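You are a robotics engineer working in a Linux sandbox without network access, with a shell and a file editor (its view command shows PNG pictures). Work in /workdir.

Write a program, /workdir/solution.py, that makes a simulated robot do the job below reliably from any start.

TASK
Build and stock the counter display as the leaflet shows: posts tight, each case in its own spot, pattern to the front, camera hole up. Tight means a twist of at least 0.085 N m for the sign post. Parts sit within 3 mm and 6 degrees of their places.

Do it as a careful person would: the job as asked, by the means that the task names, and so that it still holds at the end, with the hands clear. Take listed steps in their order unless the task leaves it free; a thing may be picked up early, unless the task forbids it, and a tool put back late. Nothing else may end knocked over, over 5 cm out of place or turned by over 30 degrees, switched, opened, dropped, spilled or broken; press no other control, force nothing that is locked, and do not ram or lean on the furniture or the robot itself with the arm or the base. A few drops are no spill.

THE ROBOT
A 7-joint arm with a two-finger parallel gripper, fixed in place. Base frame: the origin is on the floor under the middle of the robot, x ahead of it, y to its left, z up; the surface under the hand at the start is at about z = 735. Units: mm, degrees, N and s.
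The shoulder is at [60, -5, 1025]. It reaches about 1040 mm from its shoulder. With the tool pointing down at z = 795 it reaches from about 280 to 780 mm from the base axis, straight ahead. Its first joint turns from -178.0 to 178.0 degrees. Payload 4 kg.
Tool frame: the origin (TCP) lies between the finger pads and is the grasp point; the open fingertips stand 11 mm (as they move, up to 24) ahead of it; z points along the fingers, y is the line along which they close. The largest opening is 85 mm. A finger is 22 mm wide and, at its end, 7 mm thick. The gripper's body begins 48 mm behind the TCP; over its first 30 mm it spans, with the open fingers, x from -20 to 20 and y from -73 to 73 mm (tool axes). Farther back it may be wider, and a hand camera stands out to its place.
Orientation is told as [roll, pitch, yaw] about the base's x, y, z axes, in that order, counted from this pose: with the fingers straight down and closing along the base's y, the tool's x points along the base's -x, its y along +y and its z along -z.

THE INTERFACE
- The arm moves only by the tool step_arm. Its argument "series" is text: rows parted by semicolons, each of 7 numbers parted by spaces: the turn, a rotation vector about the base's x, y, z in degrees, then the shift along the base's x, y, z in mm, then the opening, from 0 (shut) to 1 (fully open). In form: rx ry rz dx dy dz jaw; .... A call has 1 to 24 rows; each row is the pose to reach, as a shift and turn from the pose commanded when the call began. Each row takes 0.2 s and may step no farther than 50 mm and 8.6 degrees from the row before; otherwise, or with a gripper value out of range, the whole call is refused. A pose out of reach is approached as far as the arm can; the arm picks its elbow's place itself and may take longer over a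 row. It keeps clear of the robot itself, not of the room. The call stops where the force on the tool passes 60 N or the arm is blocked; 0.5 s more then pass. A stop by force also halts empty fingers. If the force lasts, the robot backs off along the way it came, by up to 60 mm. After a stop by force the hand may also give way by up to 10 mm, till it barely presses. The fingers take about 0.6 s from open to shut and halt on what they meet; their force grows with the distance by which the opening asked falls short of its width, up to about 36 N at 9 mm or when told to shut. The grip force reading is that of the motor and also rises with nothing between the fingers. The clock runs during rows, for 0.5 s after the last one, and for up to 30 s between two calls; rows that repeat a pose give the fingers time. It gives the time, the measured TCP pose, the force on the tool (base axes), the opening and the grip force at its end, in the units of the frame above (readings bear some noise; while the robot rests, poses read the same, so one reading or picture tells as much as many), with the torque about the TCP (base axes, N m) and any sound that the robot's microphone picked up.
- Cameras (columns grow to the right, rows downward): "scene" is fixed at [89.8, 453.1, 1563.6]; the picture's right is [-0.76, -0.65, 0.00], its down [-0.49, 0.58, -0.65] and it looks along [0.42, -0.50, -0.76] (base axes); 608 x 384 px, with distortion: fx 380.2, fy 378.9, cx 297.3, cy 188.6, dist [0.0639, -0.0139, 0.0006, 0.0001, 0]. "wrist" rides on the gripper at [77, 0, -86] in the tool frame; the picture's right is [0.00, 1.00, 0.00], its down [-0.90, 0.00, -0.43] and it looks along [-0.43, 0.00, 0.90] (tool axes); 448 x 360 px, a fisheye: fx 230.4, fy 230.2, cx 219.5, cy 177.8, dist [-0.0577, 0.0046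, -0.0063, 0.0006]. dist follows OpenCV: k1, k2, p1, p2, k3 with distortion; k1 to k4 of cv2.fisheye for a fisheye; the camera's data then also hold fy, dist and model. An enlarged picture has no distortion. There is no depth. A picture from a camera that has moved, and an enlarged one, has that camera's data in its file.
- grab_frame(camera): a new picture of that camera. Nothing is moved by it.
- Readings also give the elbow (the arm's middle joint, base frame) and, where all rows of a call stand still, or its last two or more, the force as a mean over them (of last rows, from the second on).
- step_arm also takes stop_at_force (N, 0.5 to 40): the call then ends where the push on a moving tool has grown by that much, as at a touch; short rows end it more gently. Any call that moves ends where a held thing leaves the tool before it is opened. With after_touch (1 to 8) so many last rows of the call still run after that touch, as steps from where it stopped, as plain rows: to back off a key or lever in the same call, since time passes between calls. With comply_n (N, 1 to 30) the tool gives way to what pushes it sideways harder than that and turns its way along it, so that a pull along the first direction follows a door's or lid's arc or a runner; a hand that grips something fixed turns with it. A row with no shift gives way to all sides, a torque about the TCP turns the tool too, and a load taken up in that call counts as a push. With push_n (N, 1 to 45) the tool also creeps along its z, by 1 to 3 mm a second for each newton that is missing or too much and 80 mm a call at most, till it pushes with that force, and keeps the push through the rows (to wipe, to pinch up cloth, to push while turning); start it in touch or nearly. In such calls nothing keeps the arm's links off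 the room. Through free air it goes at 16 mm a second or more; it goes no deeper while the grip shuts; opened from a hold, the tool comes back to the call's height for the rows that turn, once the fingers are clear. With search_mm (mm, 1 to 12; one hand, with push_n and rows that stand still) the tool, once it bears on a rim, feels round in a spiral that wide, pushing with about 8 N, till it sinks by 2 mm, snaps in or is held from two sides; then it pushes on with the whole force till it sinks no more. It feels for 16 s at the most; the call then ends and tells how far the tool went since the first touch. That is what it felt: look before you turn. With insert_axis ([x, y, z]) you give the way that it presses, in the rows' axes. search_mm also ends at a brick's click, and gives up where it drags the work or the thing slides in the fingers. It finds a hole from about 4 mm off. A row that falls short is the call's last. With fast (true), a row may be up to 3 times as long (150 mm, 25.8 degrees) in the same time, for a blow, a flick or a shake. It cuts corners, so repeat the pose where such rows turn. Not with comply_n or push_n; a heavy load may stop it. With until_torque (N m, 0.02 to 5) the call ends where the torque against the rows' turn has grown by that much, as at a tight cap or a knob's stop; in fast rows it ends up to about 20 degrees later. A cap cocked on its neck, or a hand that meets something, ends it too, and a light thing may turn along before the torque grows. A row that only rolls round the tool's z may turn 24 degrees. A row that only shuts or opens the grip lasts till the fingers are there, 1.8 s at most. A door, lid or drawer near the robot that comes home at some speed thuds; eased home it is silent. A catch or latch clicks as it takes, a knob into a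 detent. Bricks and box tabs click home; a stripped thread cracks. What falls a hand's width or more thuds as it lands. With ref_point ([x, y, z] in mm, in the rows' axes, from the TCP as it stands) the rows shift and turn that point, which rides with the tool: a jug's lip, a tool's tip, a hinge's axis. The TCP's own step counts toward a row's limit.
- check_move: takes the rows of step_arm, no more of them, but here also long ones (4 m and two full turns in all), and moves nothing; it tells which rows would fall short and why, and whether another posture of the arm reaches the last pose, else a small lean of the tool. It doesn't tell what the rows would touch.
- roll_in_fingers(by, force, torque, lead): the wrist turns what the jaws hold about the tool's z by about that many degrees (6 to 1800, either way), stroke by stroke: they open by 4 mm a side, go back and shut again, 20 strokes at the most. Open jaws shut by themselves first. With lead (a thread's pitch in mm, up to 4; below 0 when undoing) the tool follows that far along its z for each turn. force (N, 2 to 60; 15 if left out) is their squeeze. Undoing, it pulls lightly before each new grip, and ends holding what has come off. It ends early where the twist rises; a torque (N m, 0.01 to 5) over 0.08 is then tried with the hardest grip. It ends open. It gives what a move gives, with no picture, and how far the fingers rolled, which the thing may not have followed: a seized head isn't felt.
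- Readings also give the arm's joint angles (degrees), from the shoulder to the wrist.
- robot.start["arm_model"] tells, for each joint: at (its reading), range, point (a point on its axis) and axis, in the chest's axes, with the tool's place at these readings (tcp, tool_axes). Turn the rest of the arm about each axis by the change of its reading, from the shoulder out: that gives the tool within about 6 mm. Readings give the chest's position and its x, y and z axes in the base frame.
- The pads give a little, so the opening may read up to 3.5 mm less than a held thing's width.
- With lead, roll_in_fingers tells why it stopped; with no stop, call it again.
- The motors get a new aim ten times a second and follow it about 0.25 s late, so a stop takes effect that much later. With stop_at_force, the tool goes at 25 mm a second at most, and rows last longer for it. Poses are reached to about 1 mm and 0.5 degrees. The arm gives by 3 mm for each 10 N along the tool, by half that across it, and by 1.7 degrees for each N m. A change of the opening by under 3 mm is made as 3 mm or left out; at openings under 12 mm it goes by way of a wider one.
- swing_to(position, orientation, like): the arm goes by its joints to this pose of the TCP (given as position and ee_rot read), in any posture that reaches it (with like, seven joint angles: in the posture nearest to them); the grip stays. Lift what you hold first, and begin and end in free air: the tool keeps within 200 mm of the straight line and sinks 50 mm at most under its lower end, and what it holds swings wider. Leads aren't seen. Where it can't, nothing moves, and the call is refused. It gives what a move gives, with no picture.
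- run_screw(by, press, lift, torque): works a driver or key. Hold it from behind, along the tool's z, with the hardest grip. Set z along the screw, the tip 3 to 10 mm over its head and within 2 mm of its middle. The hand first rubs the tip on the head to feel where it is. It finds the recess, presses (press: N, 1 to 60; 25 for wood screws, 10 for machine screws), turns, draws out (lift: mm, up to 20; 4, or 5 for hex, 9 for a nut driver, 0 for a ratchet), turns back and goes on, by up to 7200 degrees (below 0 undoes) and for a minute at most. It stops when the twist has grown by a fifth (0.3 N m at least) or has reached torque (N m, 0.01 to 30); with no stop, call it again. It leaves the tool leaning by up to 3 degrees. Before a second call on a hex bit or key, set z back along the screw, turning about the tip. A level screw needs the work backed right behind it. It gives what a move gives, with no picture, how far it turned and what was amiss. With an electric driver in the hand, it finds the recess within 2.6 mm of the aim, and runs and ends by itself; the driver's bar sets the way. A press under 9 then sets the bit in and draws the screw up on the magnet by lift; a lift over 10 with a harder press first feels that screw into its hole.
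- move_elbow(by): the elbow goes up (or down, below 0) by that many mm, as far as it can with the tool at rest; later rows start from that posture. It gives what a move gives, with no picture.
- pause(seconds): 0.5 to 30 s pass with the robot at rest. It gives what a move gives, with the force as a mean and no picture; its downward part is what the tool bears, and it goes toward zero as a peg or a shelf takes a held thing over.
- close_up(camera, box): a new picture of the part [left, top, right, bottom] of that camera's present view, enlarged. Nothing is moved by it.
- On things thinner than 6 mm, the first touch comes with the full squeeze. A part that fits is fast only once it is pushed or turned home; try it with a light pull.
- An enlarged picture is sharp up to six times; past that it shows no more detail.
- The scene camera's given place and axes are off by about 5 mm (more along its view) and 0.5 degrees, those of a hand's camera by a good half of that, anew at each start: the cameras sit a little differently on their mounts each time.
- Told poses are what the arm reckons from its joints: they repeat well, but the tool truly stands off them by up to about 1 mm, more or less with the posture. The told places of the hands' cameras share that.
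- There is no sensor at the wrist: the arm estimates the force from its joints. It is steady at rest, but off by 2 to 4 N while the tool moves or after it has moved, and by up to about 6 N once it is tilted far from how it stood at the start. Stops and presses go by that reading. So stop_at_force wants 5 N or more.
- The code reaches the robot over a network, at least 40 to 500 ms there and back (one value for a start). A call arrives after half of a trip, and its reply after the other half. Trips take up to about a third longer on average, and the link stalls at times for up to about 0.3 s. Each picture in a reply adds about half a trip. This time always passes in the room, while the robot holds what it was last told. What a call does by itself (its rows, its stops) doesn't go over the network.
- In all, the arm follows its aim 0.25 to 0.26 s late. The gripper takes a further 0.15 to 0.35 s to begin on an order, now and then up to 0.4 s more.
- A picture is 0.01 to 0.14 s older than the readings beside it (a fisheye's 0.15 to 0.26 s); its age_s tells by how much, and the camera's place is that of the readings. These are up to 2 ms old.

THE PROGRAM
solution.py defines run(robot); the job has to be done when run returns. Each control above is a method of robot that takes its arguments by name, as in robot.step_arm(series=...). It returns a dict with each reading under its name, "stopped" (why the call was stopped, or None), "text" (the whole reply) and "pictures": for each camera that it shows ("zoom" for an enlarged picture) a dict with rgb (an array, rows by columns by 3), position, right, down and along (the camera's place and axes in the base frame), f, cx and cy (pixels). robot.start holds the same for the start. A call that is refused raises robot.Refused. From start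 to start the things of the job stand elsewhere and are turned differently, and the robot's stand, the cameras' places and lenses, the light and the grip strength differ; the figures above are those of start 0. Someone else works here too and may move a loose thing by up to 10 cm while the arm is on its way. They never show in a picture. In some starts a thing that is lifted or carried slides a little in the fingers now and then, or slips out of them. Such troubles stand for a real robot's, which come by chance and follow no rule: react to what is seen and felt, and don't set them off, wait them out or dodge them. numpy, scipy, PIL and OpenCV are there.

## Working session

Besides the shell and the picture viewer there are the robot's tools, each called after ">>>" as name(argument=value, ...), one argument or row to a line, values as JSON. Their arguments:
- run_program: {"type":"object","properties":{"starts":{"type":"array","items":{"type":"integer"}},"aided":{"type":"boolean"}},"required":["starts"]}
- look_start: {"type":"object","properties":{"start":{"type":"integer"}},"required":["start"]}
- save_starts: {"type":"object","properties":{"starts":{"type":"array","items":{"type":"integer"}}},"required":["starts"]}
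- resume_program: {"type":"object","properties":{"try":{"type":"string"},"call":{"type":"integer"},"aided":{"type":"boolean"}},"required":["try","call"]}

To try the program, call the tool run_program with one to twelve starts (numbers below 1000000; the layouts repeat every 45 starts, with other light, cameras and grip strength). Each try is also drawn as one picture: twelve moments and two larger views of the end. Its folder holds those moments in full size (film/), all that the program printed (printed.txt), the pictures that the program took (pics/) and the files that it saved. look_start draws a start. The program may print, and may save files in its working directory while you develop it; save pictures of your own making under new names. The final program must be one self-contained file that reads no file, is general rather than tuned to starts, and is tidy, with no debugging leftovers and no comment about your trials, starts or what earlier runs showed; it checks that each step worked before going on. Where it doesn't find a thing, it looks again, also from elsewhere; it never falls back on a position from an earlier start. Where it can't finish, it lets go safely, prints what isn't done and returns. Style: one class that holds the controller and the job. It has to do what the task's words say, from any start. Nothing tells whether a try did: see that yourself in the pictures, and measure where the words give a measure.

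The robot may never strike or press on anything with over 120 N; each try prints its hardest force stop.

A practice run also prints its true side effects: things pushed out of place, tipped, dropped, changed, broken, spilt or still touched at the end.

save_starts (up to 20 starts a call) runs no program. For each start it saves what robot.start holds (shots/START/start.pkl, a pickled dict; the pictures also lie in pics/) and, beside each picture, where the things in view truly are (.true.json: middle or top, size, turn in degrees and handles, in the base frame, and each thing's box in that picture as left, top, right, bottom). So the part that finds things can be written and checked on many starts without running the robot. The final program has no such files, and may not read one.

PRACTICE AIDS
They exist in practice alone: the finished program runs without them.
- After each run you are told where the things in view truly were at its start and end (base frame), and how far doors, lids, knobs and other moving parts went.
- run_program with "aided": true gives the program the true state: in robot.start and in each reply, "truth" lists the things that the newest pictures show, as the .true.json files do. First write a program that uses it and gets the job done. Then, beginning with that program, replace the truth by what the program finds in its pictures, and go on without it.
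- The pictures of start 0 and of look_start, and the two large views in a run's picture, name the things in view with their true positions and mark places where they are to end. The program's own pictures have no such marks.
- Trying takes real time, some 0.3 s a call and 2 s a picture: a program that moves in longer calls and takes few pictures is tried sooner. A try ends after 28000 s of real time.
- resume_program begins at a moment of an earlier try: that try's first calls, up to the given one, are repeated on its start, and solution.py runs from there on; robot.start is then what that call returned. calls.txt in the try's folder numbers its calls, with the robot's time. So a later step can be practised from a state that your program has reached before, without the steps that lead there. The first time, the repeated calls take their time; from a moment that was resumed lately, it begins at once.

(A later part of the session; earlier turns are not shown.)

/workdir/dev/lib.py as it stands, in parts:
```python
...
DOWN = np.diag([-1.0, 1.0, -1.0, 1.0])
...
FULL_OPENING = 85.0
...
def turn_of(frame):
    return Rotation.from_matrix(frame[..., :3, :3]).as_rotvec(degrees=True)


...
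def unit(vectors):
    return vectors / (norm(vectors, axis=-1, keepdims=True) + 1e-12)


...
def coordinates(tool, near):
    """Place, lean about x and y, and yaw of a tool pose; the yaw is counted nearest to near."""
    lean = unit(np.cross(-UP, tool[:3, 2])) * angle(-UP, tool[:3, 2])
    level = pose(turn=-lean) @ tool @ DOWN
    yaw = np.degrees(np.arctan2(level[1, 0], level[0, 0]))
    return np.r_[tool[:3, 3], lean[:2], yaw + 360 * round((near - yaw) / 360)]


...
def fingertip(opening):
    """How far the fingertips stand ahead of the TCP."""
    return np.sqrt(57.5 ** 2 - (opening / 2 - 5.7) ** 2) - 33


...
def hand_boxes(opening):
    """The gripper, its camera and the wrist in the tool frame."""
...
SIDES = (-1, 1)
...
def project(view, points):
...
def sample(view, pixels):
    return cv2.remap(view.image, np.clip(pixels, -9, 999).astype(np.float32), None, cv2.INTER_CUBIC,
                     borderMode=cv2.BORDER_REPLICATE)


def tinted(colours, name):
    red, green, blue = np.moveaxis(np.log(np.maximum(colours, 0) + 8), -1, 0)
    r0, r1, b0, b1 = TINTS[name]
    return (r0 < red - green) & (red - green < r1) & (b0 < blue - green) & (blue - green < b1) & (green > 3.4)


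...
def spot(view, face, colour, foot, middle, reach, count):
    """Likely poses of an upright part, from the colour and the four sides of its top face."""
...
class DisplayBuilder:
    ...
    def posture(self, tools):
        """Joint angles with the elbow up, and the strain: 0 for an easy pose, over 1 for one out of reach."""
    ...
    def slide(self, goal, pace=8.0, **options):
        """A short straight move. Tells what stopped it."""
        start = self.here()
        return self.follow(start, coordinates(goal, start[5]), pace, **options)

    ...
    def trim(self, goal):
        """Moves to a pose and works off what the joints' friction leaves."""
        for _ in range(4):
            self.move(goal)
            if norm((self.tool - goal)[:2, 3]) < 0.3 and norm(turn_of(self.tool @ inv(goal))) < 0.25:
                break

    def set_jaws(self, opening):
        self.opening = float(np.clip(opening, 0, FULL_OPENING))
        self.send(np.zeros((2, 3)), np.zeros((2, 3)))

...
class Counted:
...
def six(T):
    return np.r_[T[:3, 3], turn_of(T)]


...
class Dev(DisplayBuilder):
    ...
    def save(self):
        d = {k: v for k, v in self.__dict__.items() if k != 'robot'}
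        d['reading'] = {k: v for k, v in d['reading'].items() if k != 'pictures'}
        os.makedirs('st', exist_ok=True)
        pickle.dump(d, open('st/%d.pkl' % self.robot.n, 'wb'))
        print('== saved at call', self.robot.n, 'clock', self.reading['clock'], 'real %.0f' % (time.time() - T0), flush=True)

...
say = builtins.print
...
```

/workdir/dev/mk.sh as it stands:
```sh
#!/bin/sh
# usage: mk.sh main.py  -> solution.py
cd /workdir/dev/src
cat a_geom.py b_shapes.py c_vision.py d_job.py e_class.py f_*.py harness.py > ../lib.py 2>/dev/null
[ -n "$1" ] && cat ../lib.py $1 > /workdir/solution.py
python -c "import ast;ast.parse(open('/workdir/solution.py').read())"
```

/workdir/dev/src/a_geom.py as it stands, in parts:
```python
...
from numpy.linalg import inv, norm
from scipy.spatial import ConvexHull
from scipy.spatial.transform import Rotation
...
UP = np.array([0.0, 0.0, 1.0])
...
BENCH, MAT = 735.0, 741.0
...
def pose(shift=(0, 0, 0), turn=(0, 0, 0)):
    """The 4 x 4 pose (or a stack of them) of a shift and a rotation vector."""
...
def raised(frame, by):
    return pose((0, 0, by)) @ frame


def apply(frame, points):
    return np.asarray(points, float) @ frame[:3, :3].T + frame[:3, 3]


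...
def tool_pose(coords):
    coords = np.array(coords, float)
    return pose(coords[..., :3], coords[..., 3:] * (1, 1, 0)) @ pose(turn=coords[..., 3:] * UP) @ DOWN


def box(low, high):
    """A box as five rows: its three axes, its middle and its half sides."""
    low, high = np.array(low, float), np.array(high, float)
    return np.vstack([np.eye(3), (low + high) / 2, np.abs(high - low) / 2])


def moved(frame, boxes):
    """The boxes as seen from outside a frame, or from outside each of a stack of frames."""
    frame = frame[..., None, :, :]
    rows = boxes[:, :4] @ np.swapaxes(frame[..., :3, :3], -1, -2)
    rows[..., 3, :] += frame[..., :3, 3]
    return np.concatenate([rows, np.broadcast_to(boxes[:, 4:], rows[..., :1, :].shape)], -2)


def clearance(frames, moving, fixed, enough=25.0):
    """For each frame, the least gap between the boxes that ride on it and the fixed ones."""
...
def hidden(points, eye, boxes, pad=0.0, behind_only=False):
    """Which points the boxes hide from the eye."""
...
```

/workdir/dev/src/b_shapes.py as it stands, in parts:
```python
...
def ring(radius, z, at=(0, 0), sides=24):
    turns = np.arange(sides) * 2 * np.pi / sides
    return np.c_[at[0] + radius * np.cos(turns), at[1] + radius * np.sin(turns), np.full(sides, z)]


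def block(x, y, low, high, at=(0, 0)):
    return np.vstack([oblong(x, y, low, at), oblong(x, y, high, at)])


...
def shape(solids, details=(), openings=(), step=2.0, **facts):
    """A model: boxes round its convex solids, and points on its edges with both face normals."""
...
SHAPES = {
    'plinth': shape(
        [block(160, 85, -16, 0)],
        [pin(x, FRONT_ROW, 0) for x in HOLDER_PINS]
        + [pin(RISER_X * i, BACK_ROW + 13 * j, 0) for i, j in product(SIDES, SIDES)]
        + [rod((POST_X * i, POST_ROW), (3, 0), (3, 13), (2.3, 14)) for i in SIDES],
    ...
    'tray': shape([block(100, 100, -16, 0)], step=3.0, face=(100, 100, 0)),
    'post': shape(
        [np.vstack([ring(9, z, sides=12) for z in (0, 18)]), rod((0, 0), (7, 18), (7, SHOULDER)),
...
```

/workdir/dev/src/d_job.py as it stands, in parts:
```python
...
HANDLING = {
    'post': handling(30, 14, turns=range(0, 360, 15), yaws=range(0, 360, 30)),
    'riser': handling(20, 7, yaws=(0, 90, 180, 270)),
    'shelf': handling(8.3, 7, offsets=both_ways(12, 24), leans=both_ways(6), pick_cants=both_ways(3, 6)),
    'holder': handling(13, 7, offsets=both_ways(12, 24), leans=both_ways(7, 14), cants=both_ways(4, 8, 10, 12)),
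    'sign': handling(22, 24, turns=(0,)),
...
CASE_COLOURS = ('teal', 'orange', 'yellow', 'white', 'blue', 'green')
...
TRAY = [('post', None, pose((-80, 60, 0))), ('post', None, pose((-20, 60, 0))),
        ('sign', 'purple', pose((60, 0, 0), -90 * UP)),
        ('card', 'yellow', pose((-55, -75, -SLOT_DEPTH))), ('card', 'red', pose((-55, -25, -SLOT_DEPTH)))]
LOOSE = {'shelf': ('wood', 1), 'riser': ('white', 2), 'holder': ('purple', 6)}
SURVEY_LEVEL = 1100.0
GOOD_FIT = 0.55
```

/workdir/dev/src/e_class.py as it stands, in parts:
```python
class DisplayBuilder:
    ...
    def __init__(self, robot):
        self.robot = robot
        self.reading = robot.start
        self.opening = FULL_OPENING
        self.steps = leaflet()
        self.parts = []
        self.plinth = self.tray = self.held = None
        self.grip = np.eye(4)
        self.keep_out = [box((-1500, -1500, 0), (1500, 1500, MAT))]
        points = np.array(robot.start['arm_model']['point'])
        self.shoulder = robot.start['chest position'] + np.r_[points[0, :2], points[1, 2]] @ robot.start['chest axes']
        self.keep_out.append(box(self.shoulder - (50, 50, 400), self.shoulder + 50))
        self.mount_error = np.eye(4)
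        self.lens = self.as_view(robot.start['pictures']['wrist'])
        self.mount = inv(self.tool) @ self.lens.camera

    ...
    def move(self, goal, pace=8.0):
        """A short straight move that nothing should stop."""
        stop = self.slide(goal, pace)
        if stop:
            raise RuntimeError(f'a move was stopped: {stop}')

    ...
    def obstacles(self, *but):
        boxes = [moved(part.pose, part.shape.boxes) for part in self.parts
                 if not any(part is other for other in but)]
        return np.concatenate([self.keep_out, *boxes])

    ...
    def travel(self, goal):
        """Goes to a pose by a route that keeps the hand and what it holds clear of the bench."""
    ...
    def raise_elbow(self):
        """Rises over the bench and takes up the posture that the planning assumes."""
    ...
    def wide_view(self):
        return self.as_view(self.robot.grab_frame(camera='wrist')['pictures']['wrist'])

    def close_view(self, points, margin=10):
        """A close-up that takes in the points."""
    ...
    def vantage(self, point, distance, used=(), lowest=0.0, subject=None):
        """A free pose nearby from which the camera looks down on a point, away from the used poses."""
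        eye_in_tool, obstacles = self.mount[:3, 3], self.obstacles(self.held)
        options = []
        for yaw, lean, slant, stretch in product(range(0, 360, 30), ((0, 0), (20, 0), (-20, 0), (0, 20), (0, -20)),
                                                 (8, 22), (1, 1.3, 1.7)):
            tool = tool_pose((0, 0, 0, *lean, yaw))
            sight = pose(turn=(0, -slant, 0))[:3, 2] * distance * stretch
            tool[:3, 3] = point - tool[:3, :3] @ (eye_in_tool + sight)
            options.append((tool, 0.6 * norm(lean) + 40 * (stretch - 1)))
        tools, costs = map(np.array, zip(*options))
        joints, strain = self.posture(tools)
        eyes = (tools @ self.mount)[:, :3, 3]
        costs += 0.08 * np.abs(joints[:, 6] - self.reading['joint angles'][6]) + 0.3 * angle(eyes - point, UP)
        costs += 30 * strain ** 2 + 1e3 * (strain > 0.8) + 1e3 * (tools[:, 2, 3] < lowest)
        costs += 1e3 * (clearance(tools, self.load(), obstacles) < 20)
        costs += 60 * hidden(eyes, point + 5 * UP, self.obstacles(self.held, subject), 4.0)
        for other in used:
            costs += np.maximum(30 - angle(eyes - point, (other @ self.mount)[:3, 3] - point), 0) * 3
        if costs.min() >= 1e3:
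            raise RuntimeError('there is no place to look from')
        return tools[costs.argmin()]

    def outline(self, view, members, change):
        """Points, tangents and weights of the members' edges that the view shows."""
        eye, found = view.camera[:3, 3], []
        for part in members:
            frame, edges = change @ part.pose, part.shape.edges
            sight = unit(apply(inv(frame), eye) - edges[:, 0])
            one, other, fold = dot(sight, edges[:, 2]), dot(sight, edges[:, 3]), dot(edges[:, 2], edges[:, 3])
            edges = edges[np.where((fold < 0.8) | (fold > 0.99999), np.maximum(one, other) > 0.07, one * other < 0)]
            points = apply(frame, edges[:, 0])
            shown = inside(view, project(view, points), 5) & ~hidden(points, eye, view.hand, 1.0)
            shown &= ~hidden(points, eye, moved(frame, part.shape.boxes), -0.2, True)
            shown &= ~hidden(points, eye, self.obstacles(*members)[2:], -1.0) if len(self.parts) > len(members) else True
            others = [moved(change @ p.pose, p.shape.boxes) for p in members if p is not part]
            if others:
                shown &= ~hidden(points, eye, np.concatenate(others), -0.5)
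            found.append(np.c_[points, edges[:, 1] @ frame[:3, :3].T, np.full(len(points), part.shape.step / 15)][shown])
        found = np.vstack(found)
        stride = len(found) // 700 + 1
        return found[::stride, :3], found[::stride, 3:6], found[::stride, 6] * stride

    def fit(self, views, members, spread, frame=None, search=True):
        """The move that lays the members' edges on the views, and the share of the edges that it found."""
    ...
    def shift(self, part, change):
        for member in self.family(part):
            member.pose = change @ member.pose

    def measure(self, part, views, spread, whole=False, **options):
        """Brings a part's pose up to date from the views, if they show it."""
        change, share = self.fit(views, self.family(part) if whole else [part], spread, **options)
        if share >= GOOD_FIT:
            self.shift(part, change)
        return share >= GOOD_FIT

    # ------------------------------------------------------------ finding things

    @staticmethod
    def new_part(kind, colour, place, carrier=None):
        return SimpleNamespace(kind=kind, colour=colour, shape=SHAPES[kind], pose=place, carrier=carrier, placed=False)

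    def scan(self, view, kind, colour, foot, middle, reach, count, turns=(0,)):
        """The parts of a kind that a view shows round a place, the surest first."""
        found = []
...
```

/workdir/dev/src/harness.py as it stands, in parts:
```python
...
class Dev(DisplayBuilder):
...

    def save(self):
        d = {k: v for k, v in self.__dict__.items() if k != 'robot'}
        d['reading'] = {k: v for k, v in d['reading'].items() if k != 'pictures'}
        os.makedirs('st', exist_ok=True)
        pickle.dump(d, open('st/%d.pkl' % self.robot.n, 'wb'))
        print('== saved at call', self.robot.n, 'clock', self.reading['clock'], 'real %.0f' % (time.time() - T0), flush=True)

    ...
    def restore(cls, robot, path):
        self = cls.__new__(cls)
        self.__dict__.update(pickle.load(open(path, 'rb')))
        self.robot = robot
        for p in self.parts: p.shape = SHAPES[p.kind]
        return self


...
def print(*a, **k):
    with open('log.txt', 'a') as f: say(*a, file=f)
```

```bash
cd /workdir/dev/src && python - <<'E'
s=open('e_class.py').read()
a=s.index('    # ------------------------------------------------------------ finding things')
s=s[:a]
a=s.index('        for yaw, lean, slant, stretch in'); b=s.index('            tool[:3, 3] = point -')
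s=s[:a]+'''        for yaw, lean, stretch in product(range(0, 360, 30), LOOK_LEANS, (1, 1.2, 1.5, 1.9)):
            tool = tool_pose((0, 0, 0, *lean, yaw))
            sight = pose(turn=(0, -10, 0))[:3, 2] * distance * stretch
'''+s[b:]
s=s.replace("""            shown &= ~hidden(points, eye, self.obstacles(*members)[2:], -1.0) if len(self.parts) > len(members) else True
            others = [moved(change @ p.pose, p.shape.boxes) for p in members if p is not part]
            if others:
                shown &= ~hidden(points, eye, np.concatenate(others), -0.5)
""","""            others = [moved(change @ other.pose, other.shape.boxes) for other in members if other is not part]
            shown &= ~hidden(points, eye, np.concatenate([strangers, *others]), -0.7)
""")
s=s.replace("        eye, found = view.camera[:3, 3], []\n","        eye, found, strangers = view.camera[:3, 3], [], self.obstacles(*members)[1:]\n")
open('e_class.py','w').write(s)
s=open('d_job.py').read()
s=s.replace("GOOD_FIT = 0.55\n","""LOOK_LEANS = [(0, 0)] + [lean for by in (15, -15, 30, -30) for lean in ((by, 0), (0, by))]
GOOD_FIT, SURE_FIT = 0.6, 0.76
""")
s=s.replace("LOOSE = {","RACK = [('case', None, pose((0, y, -15))) for y in range(-125, 126, 50)]\nLOOSE = {")
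open('d_job.py','w').write(s)
s=open('b_shapes.py').read()
s=s.replace("    'post': shape(","    'rack': shape([block(54, 145, -21, 0)], step=3.0, face=(54, 145, 0)),\n    'post': shape(")
open('b_shapes.py','w').write(s)
s=open('a_geom.py').read()
s=s.replace("def apply(","""def levelled(frame, height):
    \"\"\"The pose stood upright at a height.\"\"\"
    return pose((*frame[:2, 3], height), np.degrees(np.arctan2(frame[1, 0], frame[0, 0])) * UP)


def apply(""")
s=s.replace("from scipy.spatial import","from scipy.optimize import least_squares\nfrom scipy.spatial import")
open('a_geom.py','w').write(s)
E
cat > f_1find.py <<'E'
    # ------------------------------------------------------------ finding things

    @staticmethod
    def new_part(kind, colour, place, carrier=None):
        return SimpleNamespace(kind=kind, colour=colour, shape=SHAPES[kind], pose=place, carrier=carrier, share=0.0)

    def new_stand(self, kind, place, contents):
        """The tray or the rack, and after it the parts that stand in it."""
        stand = self.new_part(kind, 'wood', place)
        return [stand] + [self.new_part(name, colour, place @ spot_, stand) for name, colour, spot_ in contents]

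    def forget(self, part):
        self.parts = [other for other in self.parts if other is not part]

    def loose(self, kind):
        return [part for part in self.parts if part.kind == kind and part.carrier is None]

    def surest(self, view, options, spread=(3, 3, 3, 0.7, 0.7, 2.5)):
        """Of several guesses, each a list of parts, the one that fits the view best, moved to fit."""
        for members in options:
            change, share = self.fit([view], members, spread)
            for part in members:
                part.pose, part.share = change @ part.pose, share
        best = max(options, key=lambda members: members[0].share, default=None)
        return best if best and best[0].share >= SURE_FIT else None

    def find_plinth(self, view, middle, reach):
        guesses = spot(view, SHAPES['plinth'].face, 'wood', MAT + 16, middle, reach, 3)
        best = self.surest(view, [[self.new_part('plinth', 'wood', guess @ pose(turn=turn * UP))]
                                  for guess in guesses for turn in (0, 180)])
        return best and best[0]

    def find_tray(self, view, middle, reach):
        guesses = spot(view, SHAPES['tray'].face, 'wood', MAT + 16, middle, reach, 2)
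        best = self.surest(view, [self.new_stand('tray', guess @ pose(turn=turn * UP), TRAY)
                                  for guess in guesses if norm((guess - self.plinth.pose)[:2, 3]) > 170
                                  for turn in (0, 90, 180, 270)])
        if best:
            self.tray = best[0]
            self.parts += best
            self.shift(self.tray, levelled(self.tray.pose, self.deck) @ inv(self.tray.pose))
            leaflet_stand = box((-170, 0, 0), (230, 40, 305))[None]
            self.keep_out += list(moved(self.tray.pose @ pose((0, 150, -22), (-25, 0, 0)), leaflet_stand))

    def find_rack(self, view, middle, reach):
        """Finds the rack by one of its cases, and names the cases by their colours."""
        for colour in ('teal', 'green', 'blue', 'yellow', 'orange'):
            for guess in spot(view, SHAPES['case'].face, colour, MAT + 6, middle, reach, 1):
                if guess[:3, 1] @ self.plinth.pose[:3, 1] < 0:
                    guess = guess @ pose(turn=180 * UP)
                best = self.surest(view, [self.new_stand('rack', guess @ inv(slot), RACK) for _, _, slot in RACK],
                                   (5, 5, 3, 0.5, 0.5, 2.5))
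                if best and self.name_cases(view, best[1:]):
                    self.rack = best[0]
                    self.parts += best
                    return

    @staticmethod
    def name_cases(view, cases):
        top = np.array(list(product(np.linspace(-30, 30, 13), (-3, 0, 3), [148])))
        colours = sample(view, np.array([project(view, apply(case.pose, top)) for case in cases]))
        votes = np.array([tinted(colours, name).mean(1) for name in CASE_COLOURS])
        for name, column in zip(CASE_COLOURS, linear_sum_assignment(-votes)[1]):
            cases[column].colour = name
        return (votes.max(0) > 0.4).sum() >= 5

    def find_loose(self, view, middle, reach, kinds=LOOSE):
        """Follows the loose parts round a place, forgets those that are gone and takes note of new ones."""
        for kind in kinds:
            for part in self.loose(kind):
                if norm(part.pose[:2, 3] - middle[:2]) < reach and part is not self.held:
                    shown = len(self.outline(view, [part], np.eye(4))[0])
                    if shown > 60 and not self.measure(part, [view], (2, 2, 2, 1, 1, 2), least=SURE_FIT):
                        self.forget(part)
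        for kind in kinds:
            colour, count = LOOSE[kind]
            missing = count - sum(part.kind == kind for part in self.parts)
            guesses = spot(view, SHAPES[kind].face, colour, MAT, middle, reach, count + 3) if missing > 0 else []
            fresh = [[self.new_part(kind, colour, guess)] for guess in guesses]
            self.surest(view, fresh, (3, 3, 3, 1.5, 1.5, 3))
            for part, in sorted(fresh, key=lambda members: -members[0].share):
                free = clearance(part.pose[None], part.shape.boxes, self.obstacles(self.held)[1:])[0] > -4
                if part.share >= SURE_FIT and free and missing > 0:
                    self.parts.append(part)
                    missing -= 1

    def calibrate(self):
        """Finds how the camera truly sits on the hand, from views of the plinth all round."""
        sights = []
        for height, roll, lean in ((270, 0, 0), (180, -95, 0), (180, 95, 0), (230, 0, 24), (230, 0, -20)):
            bearing = self.bearing(self.plinth.pose[:3, 3])
            tool = tool_pose((*(self.plinth.pose[:3, 3] + height * UP), *pose(turn=bearing * UP)[:2, 0] * lean,
                              bearing + 180 + roll))
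            self.travel(tool)
            view = self.close_view(apply(self.plinth.pose, self.plinth.shape.corners))
            change, share = self.fit([view], [self.plinth], (5, 5, 5, 1.5, 1.5, 1.5))
            if share < SURE_FIT:
                return False
            points = self.outline(view, [self.plinth], change)[0][::6]
            sights.append((view, apply(inv(change @ self.plinth.pose), points), project(view, points)))

        def misses(x):
            for view, _, _ in sights:
                view.camera = view.told @ pose(x[:3], x[3:6])
            place = self.plinth.pose @ pose(x[6:9], x[9:])
            return np.concatenate([(project(view, apply(place, points)) - pixels).ravel()
                                   for view, points, pixels in sights] + [x / (5, 5, 5, .5, .5, .5, 9, 9, 9, 2, 2, 2)])

        best = least_squares(misses, np.zeros(12))
        self.mount_error = pose(best.x[:3], best.x[3:6])
        place = self.plinth.pose @ pose(best.x[6:9], best.x[9:])
        self.deck = place[2, 3]
        self.plinth.pose = levelled(place, self.deck)
        return np.sqrt(np.mean(best.fun ** 2)) < 1.0

    def start_up(self):
        """Finds the plinth, looking round the bench if need be, and calibrates the camera on it."""
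        self.raise_elbow()
        bearing = self.bearing(self.tool[:3, 3])
        for aside in (0, 0, 35, -35, 70, -70, 0):
            place = apply(pose(self.shoulder, (bearing + aside) * UP), (420, 0, SURVEY_LEVEL + 20 - self.shoulder[2]))
            self.travel(tool_pose((*place, 0, 0, bearing + aside + 180)))
            self.plinth = self.find_plinth(self.wide_view(), place, 450)
            if self.plinth:
                self.parts = [self.plinth]
                self.travel(levelled(self.plinth.pose, SURVEY_LEVEL) @ levelled(self.tool, 0) @ pose(-self.tool[:3, 3] * 0) if False else pose((*self.plinth.pose[:2, 3] - self.tool[:2, 3], 0)) @ self.tool)
                if self.calibrate():
                    return
                self.move(raised(self.tool, SURVEY_LEVEL - self.tool[2, 3]), 25.0)
        raise RuntimeError('the plinth was not found')

    def complete(self):
        counts = [sum(part.kind == kind for part in self.parts) >= count for kind, (_, count) in LOOSE.items()]
        return all(counts) and self.tray is not None and self.rack is not None

    def survey(self, enough):
        """Looks over the bench, patch by patch and then from other sides, until enough is known."""
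        used = {}
        for patch in [*product((300, 0, -300), [-120]), *product((-300, 0, 300), [160])] * 3:
            if enough():
                return True
            middle = apply(self.plinth.pose, (*patch, 0))
            with suppress(RuntimeError):
                tool = self.vantage(middle, 400, used.setdefault(patch, []), SURVEY_LEVEL - 30)
                used[patch].append(tool)
                if self.tray is None and self.tool[2, 3] < SURVEY_LEVEL - 40:
                    self.move(raised(self.tool, SURVEY_LEVEL - self.tool[2, 3]), 25.0)
                self.travel(tool)
                if self.tray is None or self.rack is None:
                    view = self.wide_view()
                    if self.tray is None:
                        self.find_tray(view, middle, 260)
                    if self.rack is None:
                        self.find_rack(view, middle, 260)
                self.find_loose(self.close_view(middle + ring(200, 0), 0), middle, 220)
        return enough()

E
python - <<'E'
s=open('/workdir/dev/src/f_1find.py').read()
s=s.replace("levelled(self.plinth.pose, SURVEY_LEVEL) @ levelled(self.tool, 0) @ pose(-self.tool[:3, 3] * 0) if False else pose((*self.plinth.pose[:2, 3] - self.tool[:2, 3], 0)) @ self.tool","pose((self.plinth.pose - self.tool)[:3, 3] * (1, 1, 0)) @ self.tool")
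open('/workdir/dev/src/f_1find.py','w').write(s)
p='/workdir/dev/src/e_class.py'; s=open(p).read()
s=s.replace("self.plinth = self.tray = self.held = None","self.plinth = self.tray = self.rack = self.held = None\n        self.deck = MAT + 16")
s=s.replace("whole=False, **options):","whole=False, least=GOOD_FIT, **options):").replace("""        if share >= GOOD_FIT:
            self.shift(part, change)
        return share >= GOOD_FIT""","""        if share >= least:
            self.shift(part, change)
        return share >= least""")
open(p,'w').write(s)
p='/workdir/dev/src/a_geom.py'; s=open(p).read()
s=s.replace("import least_squares","import least_squares, linear_sum_assignment"); open(p,'w').write(s)
E
cat > main_prep.py <<'E'
def run(robot):
    b = Dev(Counted(robot)); b.draw = False
    b.start_up(); say('mount', six(b.mount_error), 'plinth', six(b.plinth.pose)); b.save()
    ok = b.survey(b.complete); b.save()
    P = inv(b.plinth.pose)
    say(ok, b.robot.n, ' '.join('%s%s(%d,%d,%d|%.2f)' % (p.kind[:3], (p.colour or ' ')[0] * (p.kind == 'case'), *(P @ p.pose)[:3, 3], p.share) for p in b.parts))
E
../mk.sh main_prep.py
```

```text
(no output)
```

>>> run_program(
  starts=[0,9,14],
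)

```text
start 0: the program ran to its end; ended at 77 s after 31 calls; force stops 0; side effects: none; picture: runs/010_start0/film.png
truly, at the start (base frame, mm): display plinth middle [475.0, -95.0, 756.0], turned -90.0 degrees; white riser middle [285.0, -403.0, 774.0], turned -167.0 degrees; white riser middle [270.0, -295.0, 774.0], turned -40.0 degrees; display shelf middle [320.0, -95.0, 749.0], turned -90.0 degrees; header sign middle [485.0, -450.0, 782.0], turned 0.0 degrees; yellow price card middle [410.0, -335.0, 770.0], turned -90.0 degrees; red offer card middle [460.0, -335.0, 770.0], turned -90.0 degrees; purple case holder middle [305.0, 145.0, 754.0], turned -90.0 degrees; teal wave phone case middle [453.0, 280.0, 822.0], turned -90.0 degrees; purple case holder middle [355.0, 145.0, 754.0], turned -90.0 degrees; orange dotted phone case middle [303.0, 280.0, 822.0], turned -90.0 degrees; purple case holder middle [405.0, 145.0, 754.0], turned -90.0 degrees; yellow star phone case middle [503.0, 280.0, 822.0], turned -90.0 degrees; purple case holder middle [466.0, 127.0, 754.0], turned 95.0 degrees; white heart phone case middle [353.0, 280.0, 822.0], turned -90.0 degrees; purple case holder middle [707.0, -73.0, 748.0], turned 80.0 degrees
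truly, at the end (base frame, mm): display plinth middle [475.0, -95.0, 756.0], turned -90.0 degrees; white riser middle [285.0, -403.0, 774.0], turned -167.0 degrees; white riser middle [270.0, -295.0, 774.0], turned -40.0 degrees; display shelf middle [320.0, -95.0, 749.0], turned -90.0 degrees; header sign middle [485.0, -450.0, 782.0], turned 0.0 degrees; yellow price card middle [410.0, -335.0, 770.0], turned -90.0 degrees; red offer card middle [460.0, -335.0, 770.0], turned -90.0 degrees; purple case holder middle [305.0, 145.0, 754.0], turned -90.0 degrees; teal wave phone case middle [453.0, 280.0, 822.0], turned -90.0 degrees; purple case holder middle [355.0, 145.0, 754.0], turned -90.0 degrees; orange dotted phone case middle [303.0, 280.0, 822.0], turned -90.0 degrees; purple case holder middle [405.0, 145.0, 754.0], turned -90.0 degrees; yellow star phone case middle [503.0, 280.0, 822.0], turned -90.0 degrees; purple case holder middle [466.0, 127.0, 754.0], turned 95.0 degrees; white heart phone case middle [353.0, 280.0, 822.0], turned -90.0 degrees; purple case holder middle [707.0, -73.0, 748.0], turned 80.0 degrees
mount [ 1.39  3.34  2.61 -0.13 -0.02  0.04] plinth [475.1  -95.06 757.07   0.     0.   -89.92]
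True 31 pli(0,0,0|0.96) tra(294,11,0|0.88) pos(214,71,0|0.88) pos(274,71,0|0.88) sig(354,11,0|0.88) car(239,-63,-9|0.88) car(239,-13,-9|0.88) ris(307,-191,-18|0.97) ris(198,-204,-15|0.90) she(0,-154,-17|0.99) hol(-240,-169,-16|0.99) hol(-240,-69,-17|0.99) hol(-239,-119,-18|0.98) rac(-375,-45,5|0.93) caso(-375,-170,-12|0.93) casw(-375,-120,-10|0.93) casg(-375,-70,-9|0.93) cast(-375,-20,-8|0.93) casy(-375,29,-7|0.93) casb(-375,79,-6|0.93) hol(-222,-8,-17|0.99) hol(-240,123,-17|0.92) hol(-20,230,-17|0.98)

start 9: the program ran to its end; ended at 78 s after 35 calls; force stops 0; side effects: none; picture: runs/010_start9/film.png
truly, at the start (base frame, mm): display plinth middle [483.0, 45.0, 756.0], turned -90.0 degrees; white riser middle [278.0, -253.0, 774.0], turned 179.0 degrees; white riser middle [325.0, -273.0, 774.0], turned 96.0 degrees; display shelf middle [328.0, 46.0, 749.0], turned -90.0 degrees; header sign middle [490.0, -310.0, 782.0], turned 0.0 degrees; yellow price card middle [416.0, -194.0, 770.0], turned -90.0 degrees; red offer card middle [466.0, -195.0, 770.0], turned -90.0 degrees; purple case holder middle [314.0, 286.0, 754.0], turned -90.0 degrees; teal wave phone case middle [463.0, 420.0, 822.0], turned -90.0 degrees; purple case holder middle [364.0, 286.0, 754.0], turned -90.0 degrees; orange dotted phone case middle [313.0, 421.0, 822.0], turned -90.0 degrees; purple case holder middle [414.0, 286.0, 754.0], turned -90.0 degrees; yellow star phone case middle [513.0, 420.0, 822.0], turned -90.0 degrees; purple case holder middle [464.0, 285.0, 754.0], turned -90.0 degrees; white heart phone case middle [363.0, 421.0, 822.0], turned -90.0 degrees; purple case holder middle [514.0, 285.0, 754.0], turned -90.0 degrees
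truly, at the end (base frame, mm): display plinth middle [483.0, 45.0, 756.0], turned -90.0 degrees; white riser middle [278.0, -253.0, 774.0], turned 179.0 degrees; white riser middle [325.0, -273.0, 774.0], turned 96.0 degrees; display shelf middle [328.0, 46.0, 749.0], turned -90.0 degrees; header sign middle [490.0, -310.0, 782.0], turned 0.0 degrees; yellow price card middle [416.0, -194.0, 770.0], turned -90.0 degrees; red offer card middle [466.0, -195.0, 770.0], turned -90.0 degrees; purple case holder middle [314.0, 286.0, 754.0], turned -90.0 degrees; teal wave phone case middle [463.0, 420.0, 822.0], turned -90.0 degrees; purple case holder middle [364.0, 286.0, 754.0], turned -90.0 degrees; orange dotted phone case middle [313.0, 421.0, 822.0], turned -90.0 degrees; purple case holder middle [414.0, 286.0, 754.0], turned -90.0 degrees; yellow star phone case middle [513.0, 420.0, 822.0], turned -90.0 degrees; purple case holder middle [464.0, 285.0, 754.0], turned -90.0 degrees; white heart phone case middle [363.0, 421.0, 822.0], turned -90.0 degrees; purple case holder middle [514.0, 285.0, 754.0], turned -90.0 degrees
mount [ 0.93  1.3  -1.09  0.12  0.08 -0.16] plinth [481.03  44.97 757.85  -0.    -0.   -90.23]
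True 35 pli(0,0,0|0.93) tra(293,10,0|0.84) pos(213,70,0|0.84) pos(273,70,0|0.84) sig(353,10,0|0.84) car(238,-64,-10|0.84) car(238,-14,-10|0.84) ris(317,-157,-17|0.93) she(0,-154,-17|0.97) hol(-240,-168,-16|0.95) rac(-374,56,5|0.89) casg(-375,-68,-12|0.89) cast(-375,-18,-11|0.89) casy(-374,31,-10|0.89) casb(-374,81,-8|0.89) caso(-374,131,-7|0.89) casw(-373,181,-6|0.89) hol(-239,-18,-17|0.95) hol(-239,31,-18|0.94) hol(-240,-68,-18|0.92) hol(-239,-117,-18|0.89) hol(-54,148,-17|0.82) ris(297,-204,-16|0.94)

start 14: the program ran to its end; ended at 70 s after 31 calls; force stops 0; side effects: none; picture: runs/010_start14/film.png
truly, at the start (base frame, mm): display plinth middle [480.0, 279.0, 756.0], turned -45.0 degrees; white riser middle [583.0, -59.0, 774.0], turned 154.0 degrees; white riser middle [524.0, -36.0, 774.0], turned 110.0 degrees; display shelf middle [370.0, 170.0, 749.0], turned -45.0 degrees; header sign middle [738.0, 35.0, 782.0], turned 45.0 degrees; yellow price card middle [604.0, 63.0, 770.0], turned -45.0 degrees; red offer card middle [639.0, 99.0, 770.0], turned -45.0 degrees; purple case holder middle [197.0, 334.0, 754.0], turned 131.0 degrees; teal wave phone case middle [200.0, 529.0, 822.0], turned -45.0 degrees; purple case holder middle [226.0, 365.0, 754.0], turned -45.0 degrees; orange dotted phone case middle [94.0, 423.0, 822.0], turned -45.0 degrees; purple case holder middle [261.0, 400.0, 754.0], turned -45.0 degrees; yellow star phone case middle [235.0, 564.0, 822.0], turned -45.0 degrees; purple case holder middle [297.0, 435.0, 754.0], turned -45.0 degrees; white heart phone case middle [129.0, 459.0, 822.0], turned -45.0 degrees; purple case holder middle [574.0, 463.0, 748.0], turned 161.0 degrees
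truly, at the end (base frame, mm): display plinth middle [480.0, 279.0, 756.0], turned -45.0 degrees; white riser middle [583.0, -59.0, 774.0], turned 154.0 degrees; white riser middle [524.0, -36.0, 774.0], turned 110.0 degrees; display shelf middle [370.0, 170.0, 749.0], turned -45.0 degrees; header sign middle [738.0, 35.0, 782.0], turned 45.0 degrees; yellow price card middle [604.0, 63.0, 770.0], turned -45.0 degrees; red offer card middle [639.0, 99.0, 770.0], turned -45.0 degrees; purple case holder middle [197.0, 334.0, 754.0], turned 131.0 degrees; teal wave phone case middle [200.0, 529.0, 822.0], turned -45.0 degrees; purple case holder middle [226.0, 365.0, 754.0], turned -45.0 degrees; orange dotted phone case middle [94.0, 423.0, 822.0], turned -45.0 degrees; purple case holder middle [261.0, 400.0, 754.0], turned -45.0 degrees; yellow star phone case middle [235.0, 564.0, 822.0], turned -45.0 degrees; purple case holder middle [297.0, 435.0, 754.0], turned -45.0 degrees; white heart phone case middle [129.0, 459.0, 822.0], turned -45.0 degrees; purple case holder middle [574.0, 463.0, 748.0], turned 161.0 degrees
mount [-0.29  2.21 -3.77  0.17  0.07  0.02] plinth [477.98 280.1  757.39   0.     0.   -44.98]
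True 31 pli(0,0,0|0.89) tra(294,11,0|0.84) pos(214,71,0|0.84) pos(274,71,0|0.84) sig(354,11,0|0.84) car(239,-63,-10|0.84) car(239,-13,-10|0.84) ris(311,-166,-18|0.97) ris(253,-191,-16|0.90) she(0,-154,-16|0.97) hol(-239,-20,-18|1.00) hol(-238,-70,-18|0.99) hol(-238,-120,-18|0.99) hol(-236,-162,-17|0.98) rac(-375,-46,4|0.91) caso(-376,-170,-12|0.91) casw(-375,-120,-11|0.91) casg(-375,-70,-10|0.91) cast(-375,-20,-9|0.91) casy(-375,29,-8|0.91) casb(-375,79,-7|0.91) hol(-239,79,-19|0.98) hol(-63,195,-17|0.97)
```

```bash
cd /workdir/dev/src && python - <<'E'
p='f_1find.py'; s=open(p).read()
a=s.index('    def find_rack'); b=s.index('    def find_loose')
s=s[:a]+'''    def find_rack(self, view, middle, reach):
        """Finds the rack by one of its cases, trying that case in each slot."""
        for colour in ('teal', 'green', 'blue', 'yellow', 'orange'):
            for guess in spot(view, SHAPES['case'].face, colour, MAT + 6, middle, reach, 1):
                if guess[:3, 1] @ self.plinth.pose[:3, 1] < 0:
                    guess = guess @ pose(turn=180 * UP)
                options = [self.new_stand('rack', guess @ inv(slot), RACK) for _, _, slot in RACK]
                self.surest(view, options, (5, 5, 3, 0.4, 0.4, 2.5))
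                for members in sorted(options, key=lambda members: -members[0].share):
                    if members[0].share >= SURE_FIT and self.name_cases(view, members[1:]):
                        self.rack = members[0]
                        self.parts += members
                        return

    @staticmethod
    def name_cases(view, cases):
        """Names the cases by the colours of their tops. Tells whether each colour was there."""
        top = np.array(list(product(np.linspace(-30, 30, 13), (-3, 0, 3), [148])))
        colours = sample(view, np.array([project(view, apply(case.pose, top)) for case in cases]))
        votes = np.array([tinted(colours, name).mean(1) for name in CASE_COLOURS])
        names, columns = linear_sum_assignment(-votes)
        for name, column in zip(CASE_COLOURS, columns):
            cases[column].colour = name
        return votes[names, columns].min() > 0.3

'''+s[b:]
open(p,'w').write(s)
E
cat > f_2plan.py <<'E'
    # ------------------------------------------------------------ choosing grips

    def seat(self, step):
        """Where a step's part belongs, following the play of the parts that carry it."""
        seat = self.plinth.pose @ step.seat
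        if not step.on:
            return seat
        ends = np.outer(SIDES, (SHAPES[step.kind].face[0], 0, 0))
        carriers = step.on[0], step.on[-1]
        ends = np.array([apply(inv(seat) @ on.part.pose @ inv(on.seat) @ step.seat, end)
                         for on, end in zip(carriers, ends)])
        return seat @ pose(ends.mean(0) * (1, 1, 0), np.degrees((ends[1] - ends[0])[1] / norm(ends[1] - ends[0])) * UP)

    def difficulty(self, tools, width, *but):
        """The cost of working at each tool pose and of rising from it: near things and near the arm's limits."""
        tools = np.concatenate([raised(tools, by) for by in (0, 14, 32)])
        gaps = clearance(tools, hand_boxes(width + LET_GO), self.obstacles(*but)[1:], 12.0).reshape(3, -1).min(0)
        strain = self.posture(tools)[1].reshape(3, -1).max(0)
        return 0.25 * (12 - gaps) ** 2 + 60 * np.maximum(1 - gaps, 0) + 20 * strain ** 2 + 300 * (strain > 1)

    def best_placing(self, step, part, hold, width):
        """The cost of the best way to set a part down, and the part's poses in the seat as it enters and ends."""
        rule = HANDLING[step.kind]
        turn, cant, short = np.array(list(product(rule.turns, rule.cants, rule.shorts))).T
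        tipped = pose(turn=np.outer(cant, unit(np.cross(hold[:3, 1], UP))))
        lift = short + width / 2 * np.abs(np.sin(np.radians(cant)))
        aside = tipped[:, :3, 2] * (1, 1, 0) * (rule.entry - lift[:, None]) / 2
        round_ = pose(turn=np.outer(turn, UP))
        enter, end = round_ @ raised(tipped, rule.entry), round_ @ pose(np.outer(lift, UP) - aside) @ tipped
        tools = self.seat(step) @ end @ hold
        costs = self.difficulty(tools, width, part) + 0.8 * np.abs(cant) + 0.6 * short
        if step.kind == 'post':
            costs += 0.1 * np.abs(self.posture(tools)[0][:, 6] - 140)
        best = costs.argmin()
        return costs[best], SimpleNamespace(enter=enter[best], end=end[best], round=round_[best])

    def best_grip(self, step, part):
        """The tool pose at which to take a part, the hold that results, and the part's width between the pads."""
        rule, face, options = HANDLING[part.kind], part.shape.face, []
        for yaw, offset, lean in product(rule.yaws, rule.offsets, rule.leans):
            width = 2 * face[1 if yaw % 180 == 0 else 0]
            height = face[2] - rule.depth + 11 * abs(np.sin(np.radians(lean)))
            grasp, back = pose(height * UP, yaw * UP) @ DOWN @ pose((offset, 0, 0)), pose(-fingertip(width) * UP)
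            hold = grasp @ pose(turn=(0, lean, 0)) @ back
            cants = np.array(rule.pick_cants, float)
            lifts = (width / 2 + 7) * np.abs(np.sin(np.radians(cants)))
            tools = part.pose @ grasp @ pose(np.outer(-lifts, UP), np.outer(cants, (1, 0, 0))) @ inv(grasp) @ hold
            costs = self.difficulty(tools, width + 4, part) + 3 * np.abs(cants)
            costs += 0.08 * abs(offset) - 0.04 * offset + 0.2 * abs(lean)
            costs += 0.004 * np.abs(self.posture(tools)[0][:, 6] - self.reading['joint angles'][6])
            options.append((costs.min(), tools[costs.argmin()], hold, width))
        best_cost, best = np.inf, None
        for cost, tool, hold, width in sorted(options, key=lambda option: option[0]):
            if cost < best_cost:
                cost += self.best_placing(step, part, hold, width)[0]
                if cost < best_cost:
                    best_cost, best = cost, SimpleNamespace(tool=tool, hold=hold, width=width, cost=cost)
        return best

E
cat > f_3act.py <<'E'
    # ------------------------------------------------------------ taking and setting down

    def candidates(self, step):
        """The known parts that would do for a step."""
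        taken = [other.part for other in self.steps if other is not step]
        return [part for part in self.parts if part.kind == step.kind and part.colour == step.colour
                and not any(part is other for other in taken)]

    def choose(self, step):
        """The part that is easiest to take for a step; it is searched for if none is known."""
        if not self.survey(lambda: bool(self.candidates(step))):
            raise RuntimeError('the part was not found')
        own = [part for part in self.candidates(step) if part is step.part]
        return min(own or self.candidates(step), key=lambda part: self.best_grip(step, part).cost
                   + 0.01 * norm((part.pose - self.seat(step))[:2, 3]))

    def look_at(self, part, spread):
        """Measures a part in a close-up."""
        view = self.close_view(apply(part.pose, part.shape.corners), 14)
        return self.measure(part, [view], spread, least=0.7)

    def fetch(self, step):
        """Takes the part for a step and lifts it clear."""
        for _ in range(4):
            part = self.choose(step)
            plan = self.best_grip(step, part)
            self.opening = FULL_OPENING
            self.travel(plan.tool @ pose(-(HANDLING[part.kind].depth + 55) * UP))
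            view = self.wide_view()
            if part.carrier is not None:
                self.measure(part.carrier, [view], (2, 2, 1, 0.2, 0.2, 0.6), whole=True)
            self.find_loose(view, part.pose[:3, 3], 160)
            if any(part is other for other in self.parts) and self.look_at(part, SPREADS[part.kind]):
                expected, plan = plan.tool, self.best_grip(step, part)
                if norm((expected - plan.tool)[:3, 3]) < 30 and norm(turn_of(plan.tool @ inv(expected))) < 20:
                    return self.take(part, plan)
            elif part.carrier is None:
                self.forget(part)
        raise RuntimeError('the part was not seen from close by')

    def take(self, part, plan):
        rule = HANDLING[part.kind]
        self.opening = min(plan.width + 13, FULL_OPENING)
        top = (part.shape.corners[:, 2].max() - part.shape.face[2]) if part.kind == 'post' else 0
        self.trim(raised(plan.tool, rule.depth + top + 6))
        if self.slide(plan.tool, 3.0, stop_at_force=8):
            raise RuntimeError('the fingers met something')
        self.trim(plan.tool)
        self.set_jaws(plan.width - rule.squeeze)
        if not plan.width - 4.5 < self.reading['grip_width'] < plan.width + 3:
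            raise RuntimeError('the fingers did not close on the part')
        self.held, self.width, part.carrier = part, plan.width, None
        self.grip = inv(self.tool) @ part.pose if plan.canted is False else inv(plan.hold)
        self.move(raised(self.tool, 30), 3.0)

    def look_at_hand(self, step):
        """Measures the display and, in the same pictures, how the part sits in the fingers."""
        part = self.held
        part.pose = self.tool @ self.grip
        near = np.vstack([apply(part.pose, part.shape.corners), apply(self.seat(step), ring(35, 0))])
        views = [self.close_view(near), self.wide_view()]
        if not self.measure(part, views[:1], (2.0, 0.6, 1.5, 0.7, 2.0, 0.7), frame=self.tool):
            raise RuntimeError('the part was not seen in the hand')
        self.grip = inv(self.tool) @ part.pose
        self.look_at_display(views[::-1], step)

    def look_at_display(self, views, step):
        self.shift(self.plinth, levelled(self.plinth.pose, self.deck) @ inv(self.plinth.pose))
        if not self.measure(self.plinth, views, (1.5, 1.5, 0.8, 0.1, 0.1, 0.5), whole=True):
            raise RuntimeError('the plinth was not seen')
        for on in step.on:
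            if on.kind != 'post':
                self.measure(on.part, views, (0.4, 0.4, 0.01, 0.01, 0.01, 0.5), search=False)

    def line_up(self, step):
        """Brings the held part to just above its seat."""
        placing = self.best_placing(step, self.held, inv(self.grip), self.width)[1]
        self.travel(raised(self.seat(step) @ placing.enter @ inv(self.grip), 12))
        for _ in range(4):
            self.look_at_hand(step)
            goal = self.seat(step) @ placing.enter
            off = np.abs(apply(self.held.pose, self.held.shape.corners) - apply(goal, self.held.shape.corners))
            self.trim(raised(goal @ inv(self.grip), 5))
            if off[:, :2].max() < 2.5:
                return placing
        raise RuntimeError('the part would not line up')

    def set_down(self, step):
        """Lowers the held part into its seat and lets go."""
        placing = self.line_up(step)
        seat, hold = self.seat(step), inv(self.grip)
        self.trim(raised(seat @ placing.enter @ hold, 1))
        if step.kind == 'post':
            self.screw(seat @ placing.end @ hold)
        elif self.slide(seat @ placing.end @ hold, 1.2, stop_at_force=7):
            if (self.tool - seat @ placing.end @ hold)[2, 3] > 2:
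                self.move(raised(self.tool, HANDLING[step.kind].entry))
                raise RuntimeError('the part did not go in')
        part, step.part = self.held, self.held
        self.let_go()
        part.pose, part.carrier = seat, self.plinth

    def let_go(self):
        self.held.pose = self.tool @ self.grip
        self.set_jaws(self.width + LET_GO)
        self.held = None
        self.move(raised(self.tool, 45), 5.0)

    def inspect(self, step):
        """Looks whether a step's part sits in its seat."""
        part = step.part
        self.set_jaws(FULL_OPENING)
        views = [self.close_view(apply(part.pose, part.shape.corners), 25)]
        seen = self.measure(part, views, SPREADS[part.kind])
        error = inv(self.seat(step)) @ part.pose
        feet = part.shape.corners[part.shape.corners[:, 2] < 1]
        off = np.abs(apply(error, feet) - feet)
        self.last_error = error
        if seen and off[:, :2].max() < 2.5 and off[:, 2].max() < 2.5:
            if part.kind != 'case':
                part.pose = levelled(part.pose, self.seat(step)[2, 3])
            return
        part.carrier = None
        raise RuntimeError('the part does not sit right')

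E
python - <<'E'
p='f_3act.py'; s=open(p).read()
s=s.replace("self.grip = inv(self.tool) @ part.pose if plan.canted is False else inv(plan.hold)","self.grip = inv(plan.hold)")
open(p,'w').write(s)
p='d_job.py'; s=open(p).read()
s=s.replace("SURVEY_LEVEL =","""# How far a part may be off from where it is expected: shifts and turns in its own frame.
SPREADS = {'post': (1, 1, 0.7, 0.7, 0.7, 0.01), 'sign': (1.5, 1.5, 1, 1.5, 0.5, 1), 'card': (1.5, 1.5, 1, 4, 0.5, 1),
           'case': (1.5, 1.5, 1.2, 2, 0.4, 1), 'riser': (2, 2, 2, 2, 2, 2), 'shelf': (2, 2, 2, 1.5, 0.7, 1),
           'holder': (2.5, 2.5, 3, 2.5, 2.5, 2)}
LET_GO = 7.0
SURVEY_LEVEL =""")
open(p,'w').write(s)
p='harness.py'; s=open(p).read()
s=s.replace("    def save(self):","""    def take(self, part, plan):
        print('  take', part.kind, part.colour, 'hold', coordinates(plan.hold, 0), 'cost %.1f' % plan.cost, 'tool', coordinates(plan.tool, 0), 'j', self.posture(plan.tool))
        super().take(part, plan)
        print('  taken width', self.reading['grip_width'], 'force', self.reading['contact_force'], self.reading['joint angles'])

    def line_up(self, step):
        p = super().line_up(step)
        print('  lined up', step.kind, 'end', six(p.end), 'grip', coordinates(inv(self.grip), 0), self.reading['joint angles'])
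        return p

    def save(self):""")
open(p,'w').write(s)
E
cat > main_post.py <<'E'
def run(robot):
    b = Dev.restore(Counted(robot, 31), '/workdir/runs/010_start0/st/31.pkl')
    b.reading = dict(b.reading)
    step = b.steps[0]
    b.fetch(step); b.save()
    placing = b.line_up(step); b.save()
    seat, hold = b.seat(step), inv(b.grip)
    b.trim(raised(seat @ placing.enter @ hold, 1)); b.save()
    z0 = (seat @ hold)[2, 3]
    for k in range(8):
        st = b.slide(raised(b.tool, -2), 0.5, stop_at_force=6)
        print('down', b.tool[2, 3] - z0, b.reading['contact_force'], st)
        if st: break
    b.look_at_hand(step)
    print(six(inv(b.seat(step)) @ b.held.pose)); b.save()
E
../mk.sh main_post.py
```

```text
(no output)
```

>>> resume_program(
  try="010_start0",
  call=31,
)

```text
start 0: the program ran to its end; ended at 145 s after 37 calls; force stops 0; side effects: show post0 is still touched; picture: runs/011_start0/film.png
truly, at the start (base frame, mm): display plinth middle [475.0, -95.0, 756.0], turned -90.0 degrees; white riser middle [285.0, -403.0, 774.0], turned -167.0 degrees; white riser middle [270.0, -295.0, 774.0], turned -40.0 degrees; display shelf middle [320.0, -95.0, 749.0], turned -90.0 degrees; header sign middle [485.0, -450.0, 782.0], turned 0.0 degrees; yellow price card middle [410.0, -335.0, 770.0], turned -90.0 degrees; red offer card middle [460.0, -335.0, 770.0], turned -90.0 degrees; purple case holder middle [305.0, 145.0, 754.0], turned -90.0 degrees; teal wave phone case middle [453.0, 280.0, 822.0], turned -90.0 degrees; purple case holder middle [355.0, 145.0, 754.0], turned -90.0 degrees; orange dotted phone case middle [303.0, 280.0, 822.0], turned -90.0 degrees; purple case holder middle [405.0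, 145.0, 754.0], turned -90.0 degrees; yellow star phone case middle [503.0, 280.0, 822.0], turned -90.0 degrees; purple case holder middle [466.0, 127.0, 754.0], turned 95.0 degrees; white heart phone case middle [353.0, 280.0, 822.0], turned -90.0 degrees; purple case holder middle [707.0, -73.0, 748.0], turned 80.0 degrees
truly, at the end (base frame, mm): display plinth middle [475.0, -95.0, 756.0], turned -90.0 degrees; white riser middle [285.0, -403.0, 774.0], turned -167.0 degrees; white riser middle [270.0, -295.0, 774.0], turned -40.0 degrees; display shelf middle [320.0, -95.0, 749.0], turned -90.0 degrees; header sign middle [485.0, -450.0, 782.0], turned 0.0 degrees; yellow price card middle [410.0, -335.0, 770.0], turned -90.0 degrees; red offer card middle [460.0, -335.0, 770.0], turned -90.0 degrees; purple case holder middle [305.0, 145.0, 754.0], turned -90.0 degrees; teal wave phone case middle [453.0, 280.0, 822.0], turned -90.0 degrees; purple case holder middle [355.0, 145.0, 754.0], turned -90.0 degrees; orange dotted phone case middle [303.0, 280.0, 822.0], turned -90.0 degrees; purple case holder middle [405.0, 145.0, 754.0], turned -90.0 degrees; yellow star phone case middle [503.0, 280.0, 822.0], turned -90.0 degrees; purple case holder middle [466.0, 127.0, 754.0], turned 95.0 degrees; white heart phone case middle [353.0, 280.0, 822.0], turned -90.0 degrees; purple case holder middle [707.0, -73.0, 748.0], turned 80.0 degrees
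```

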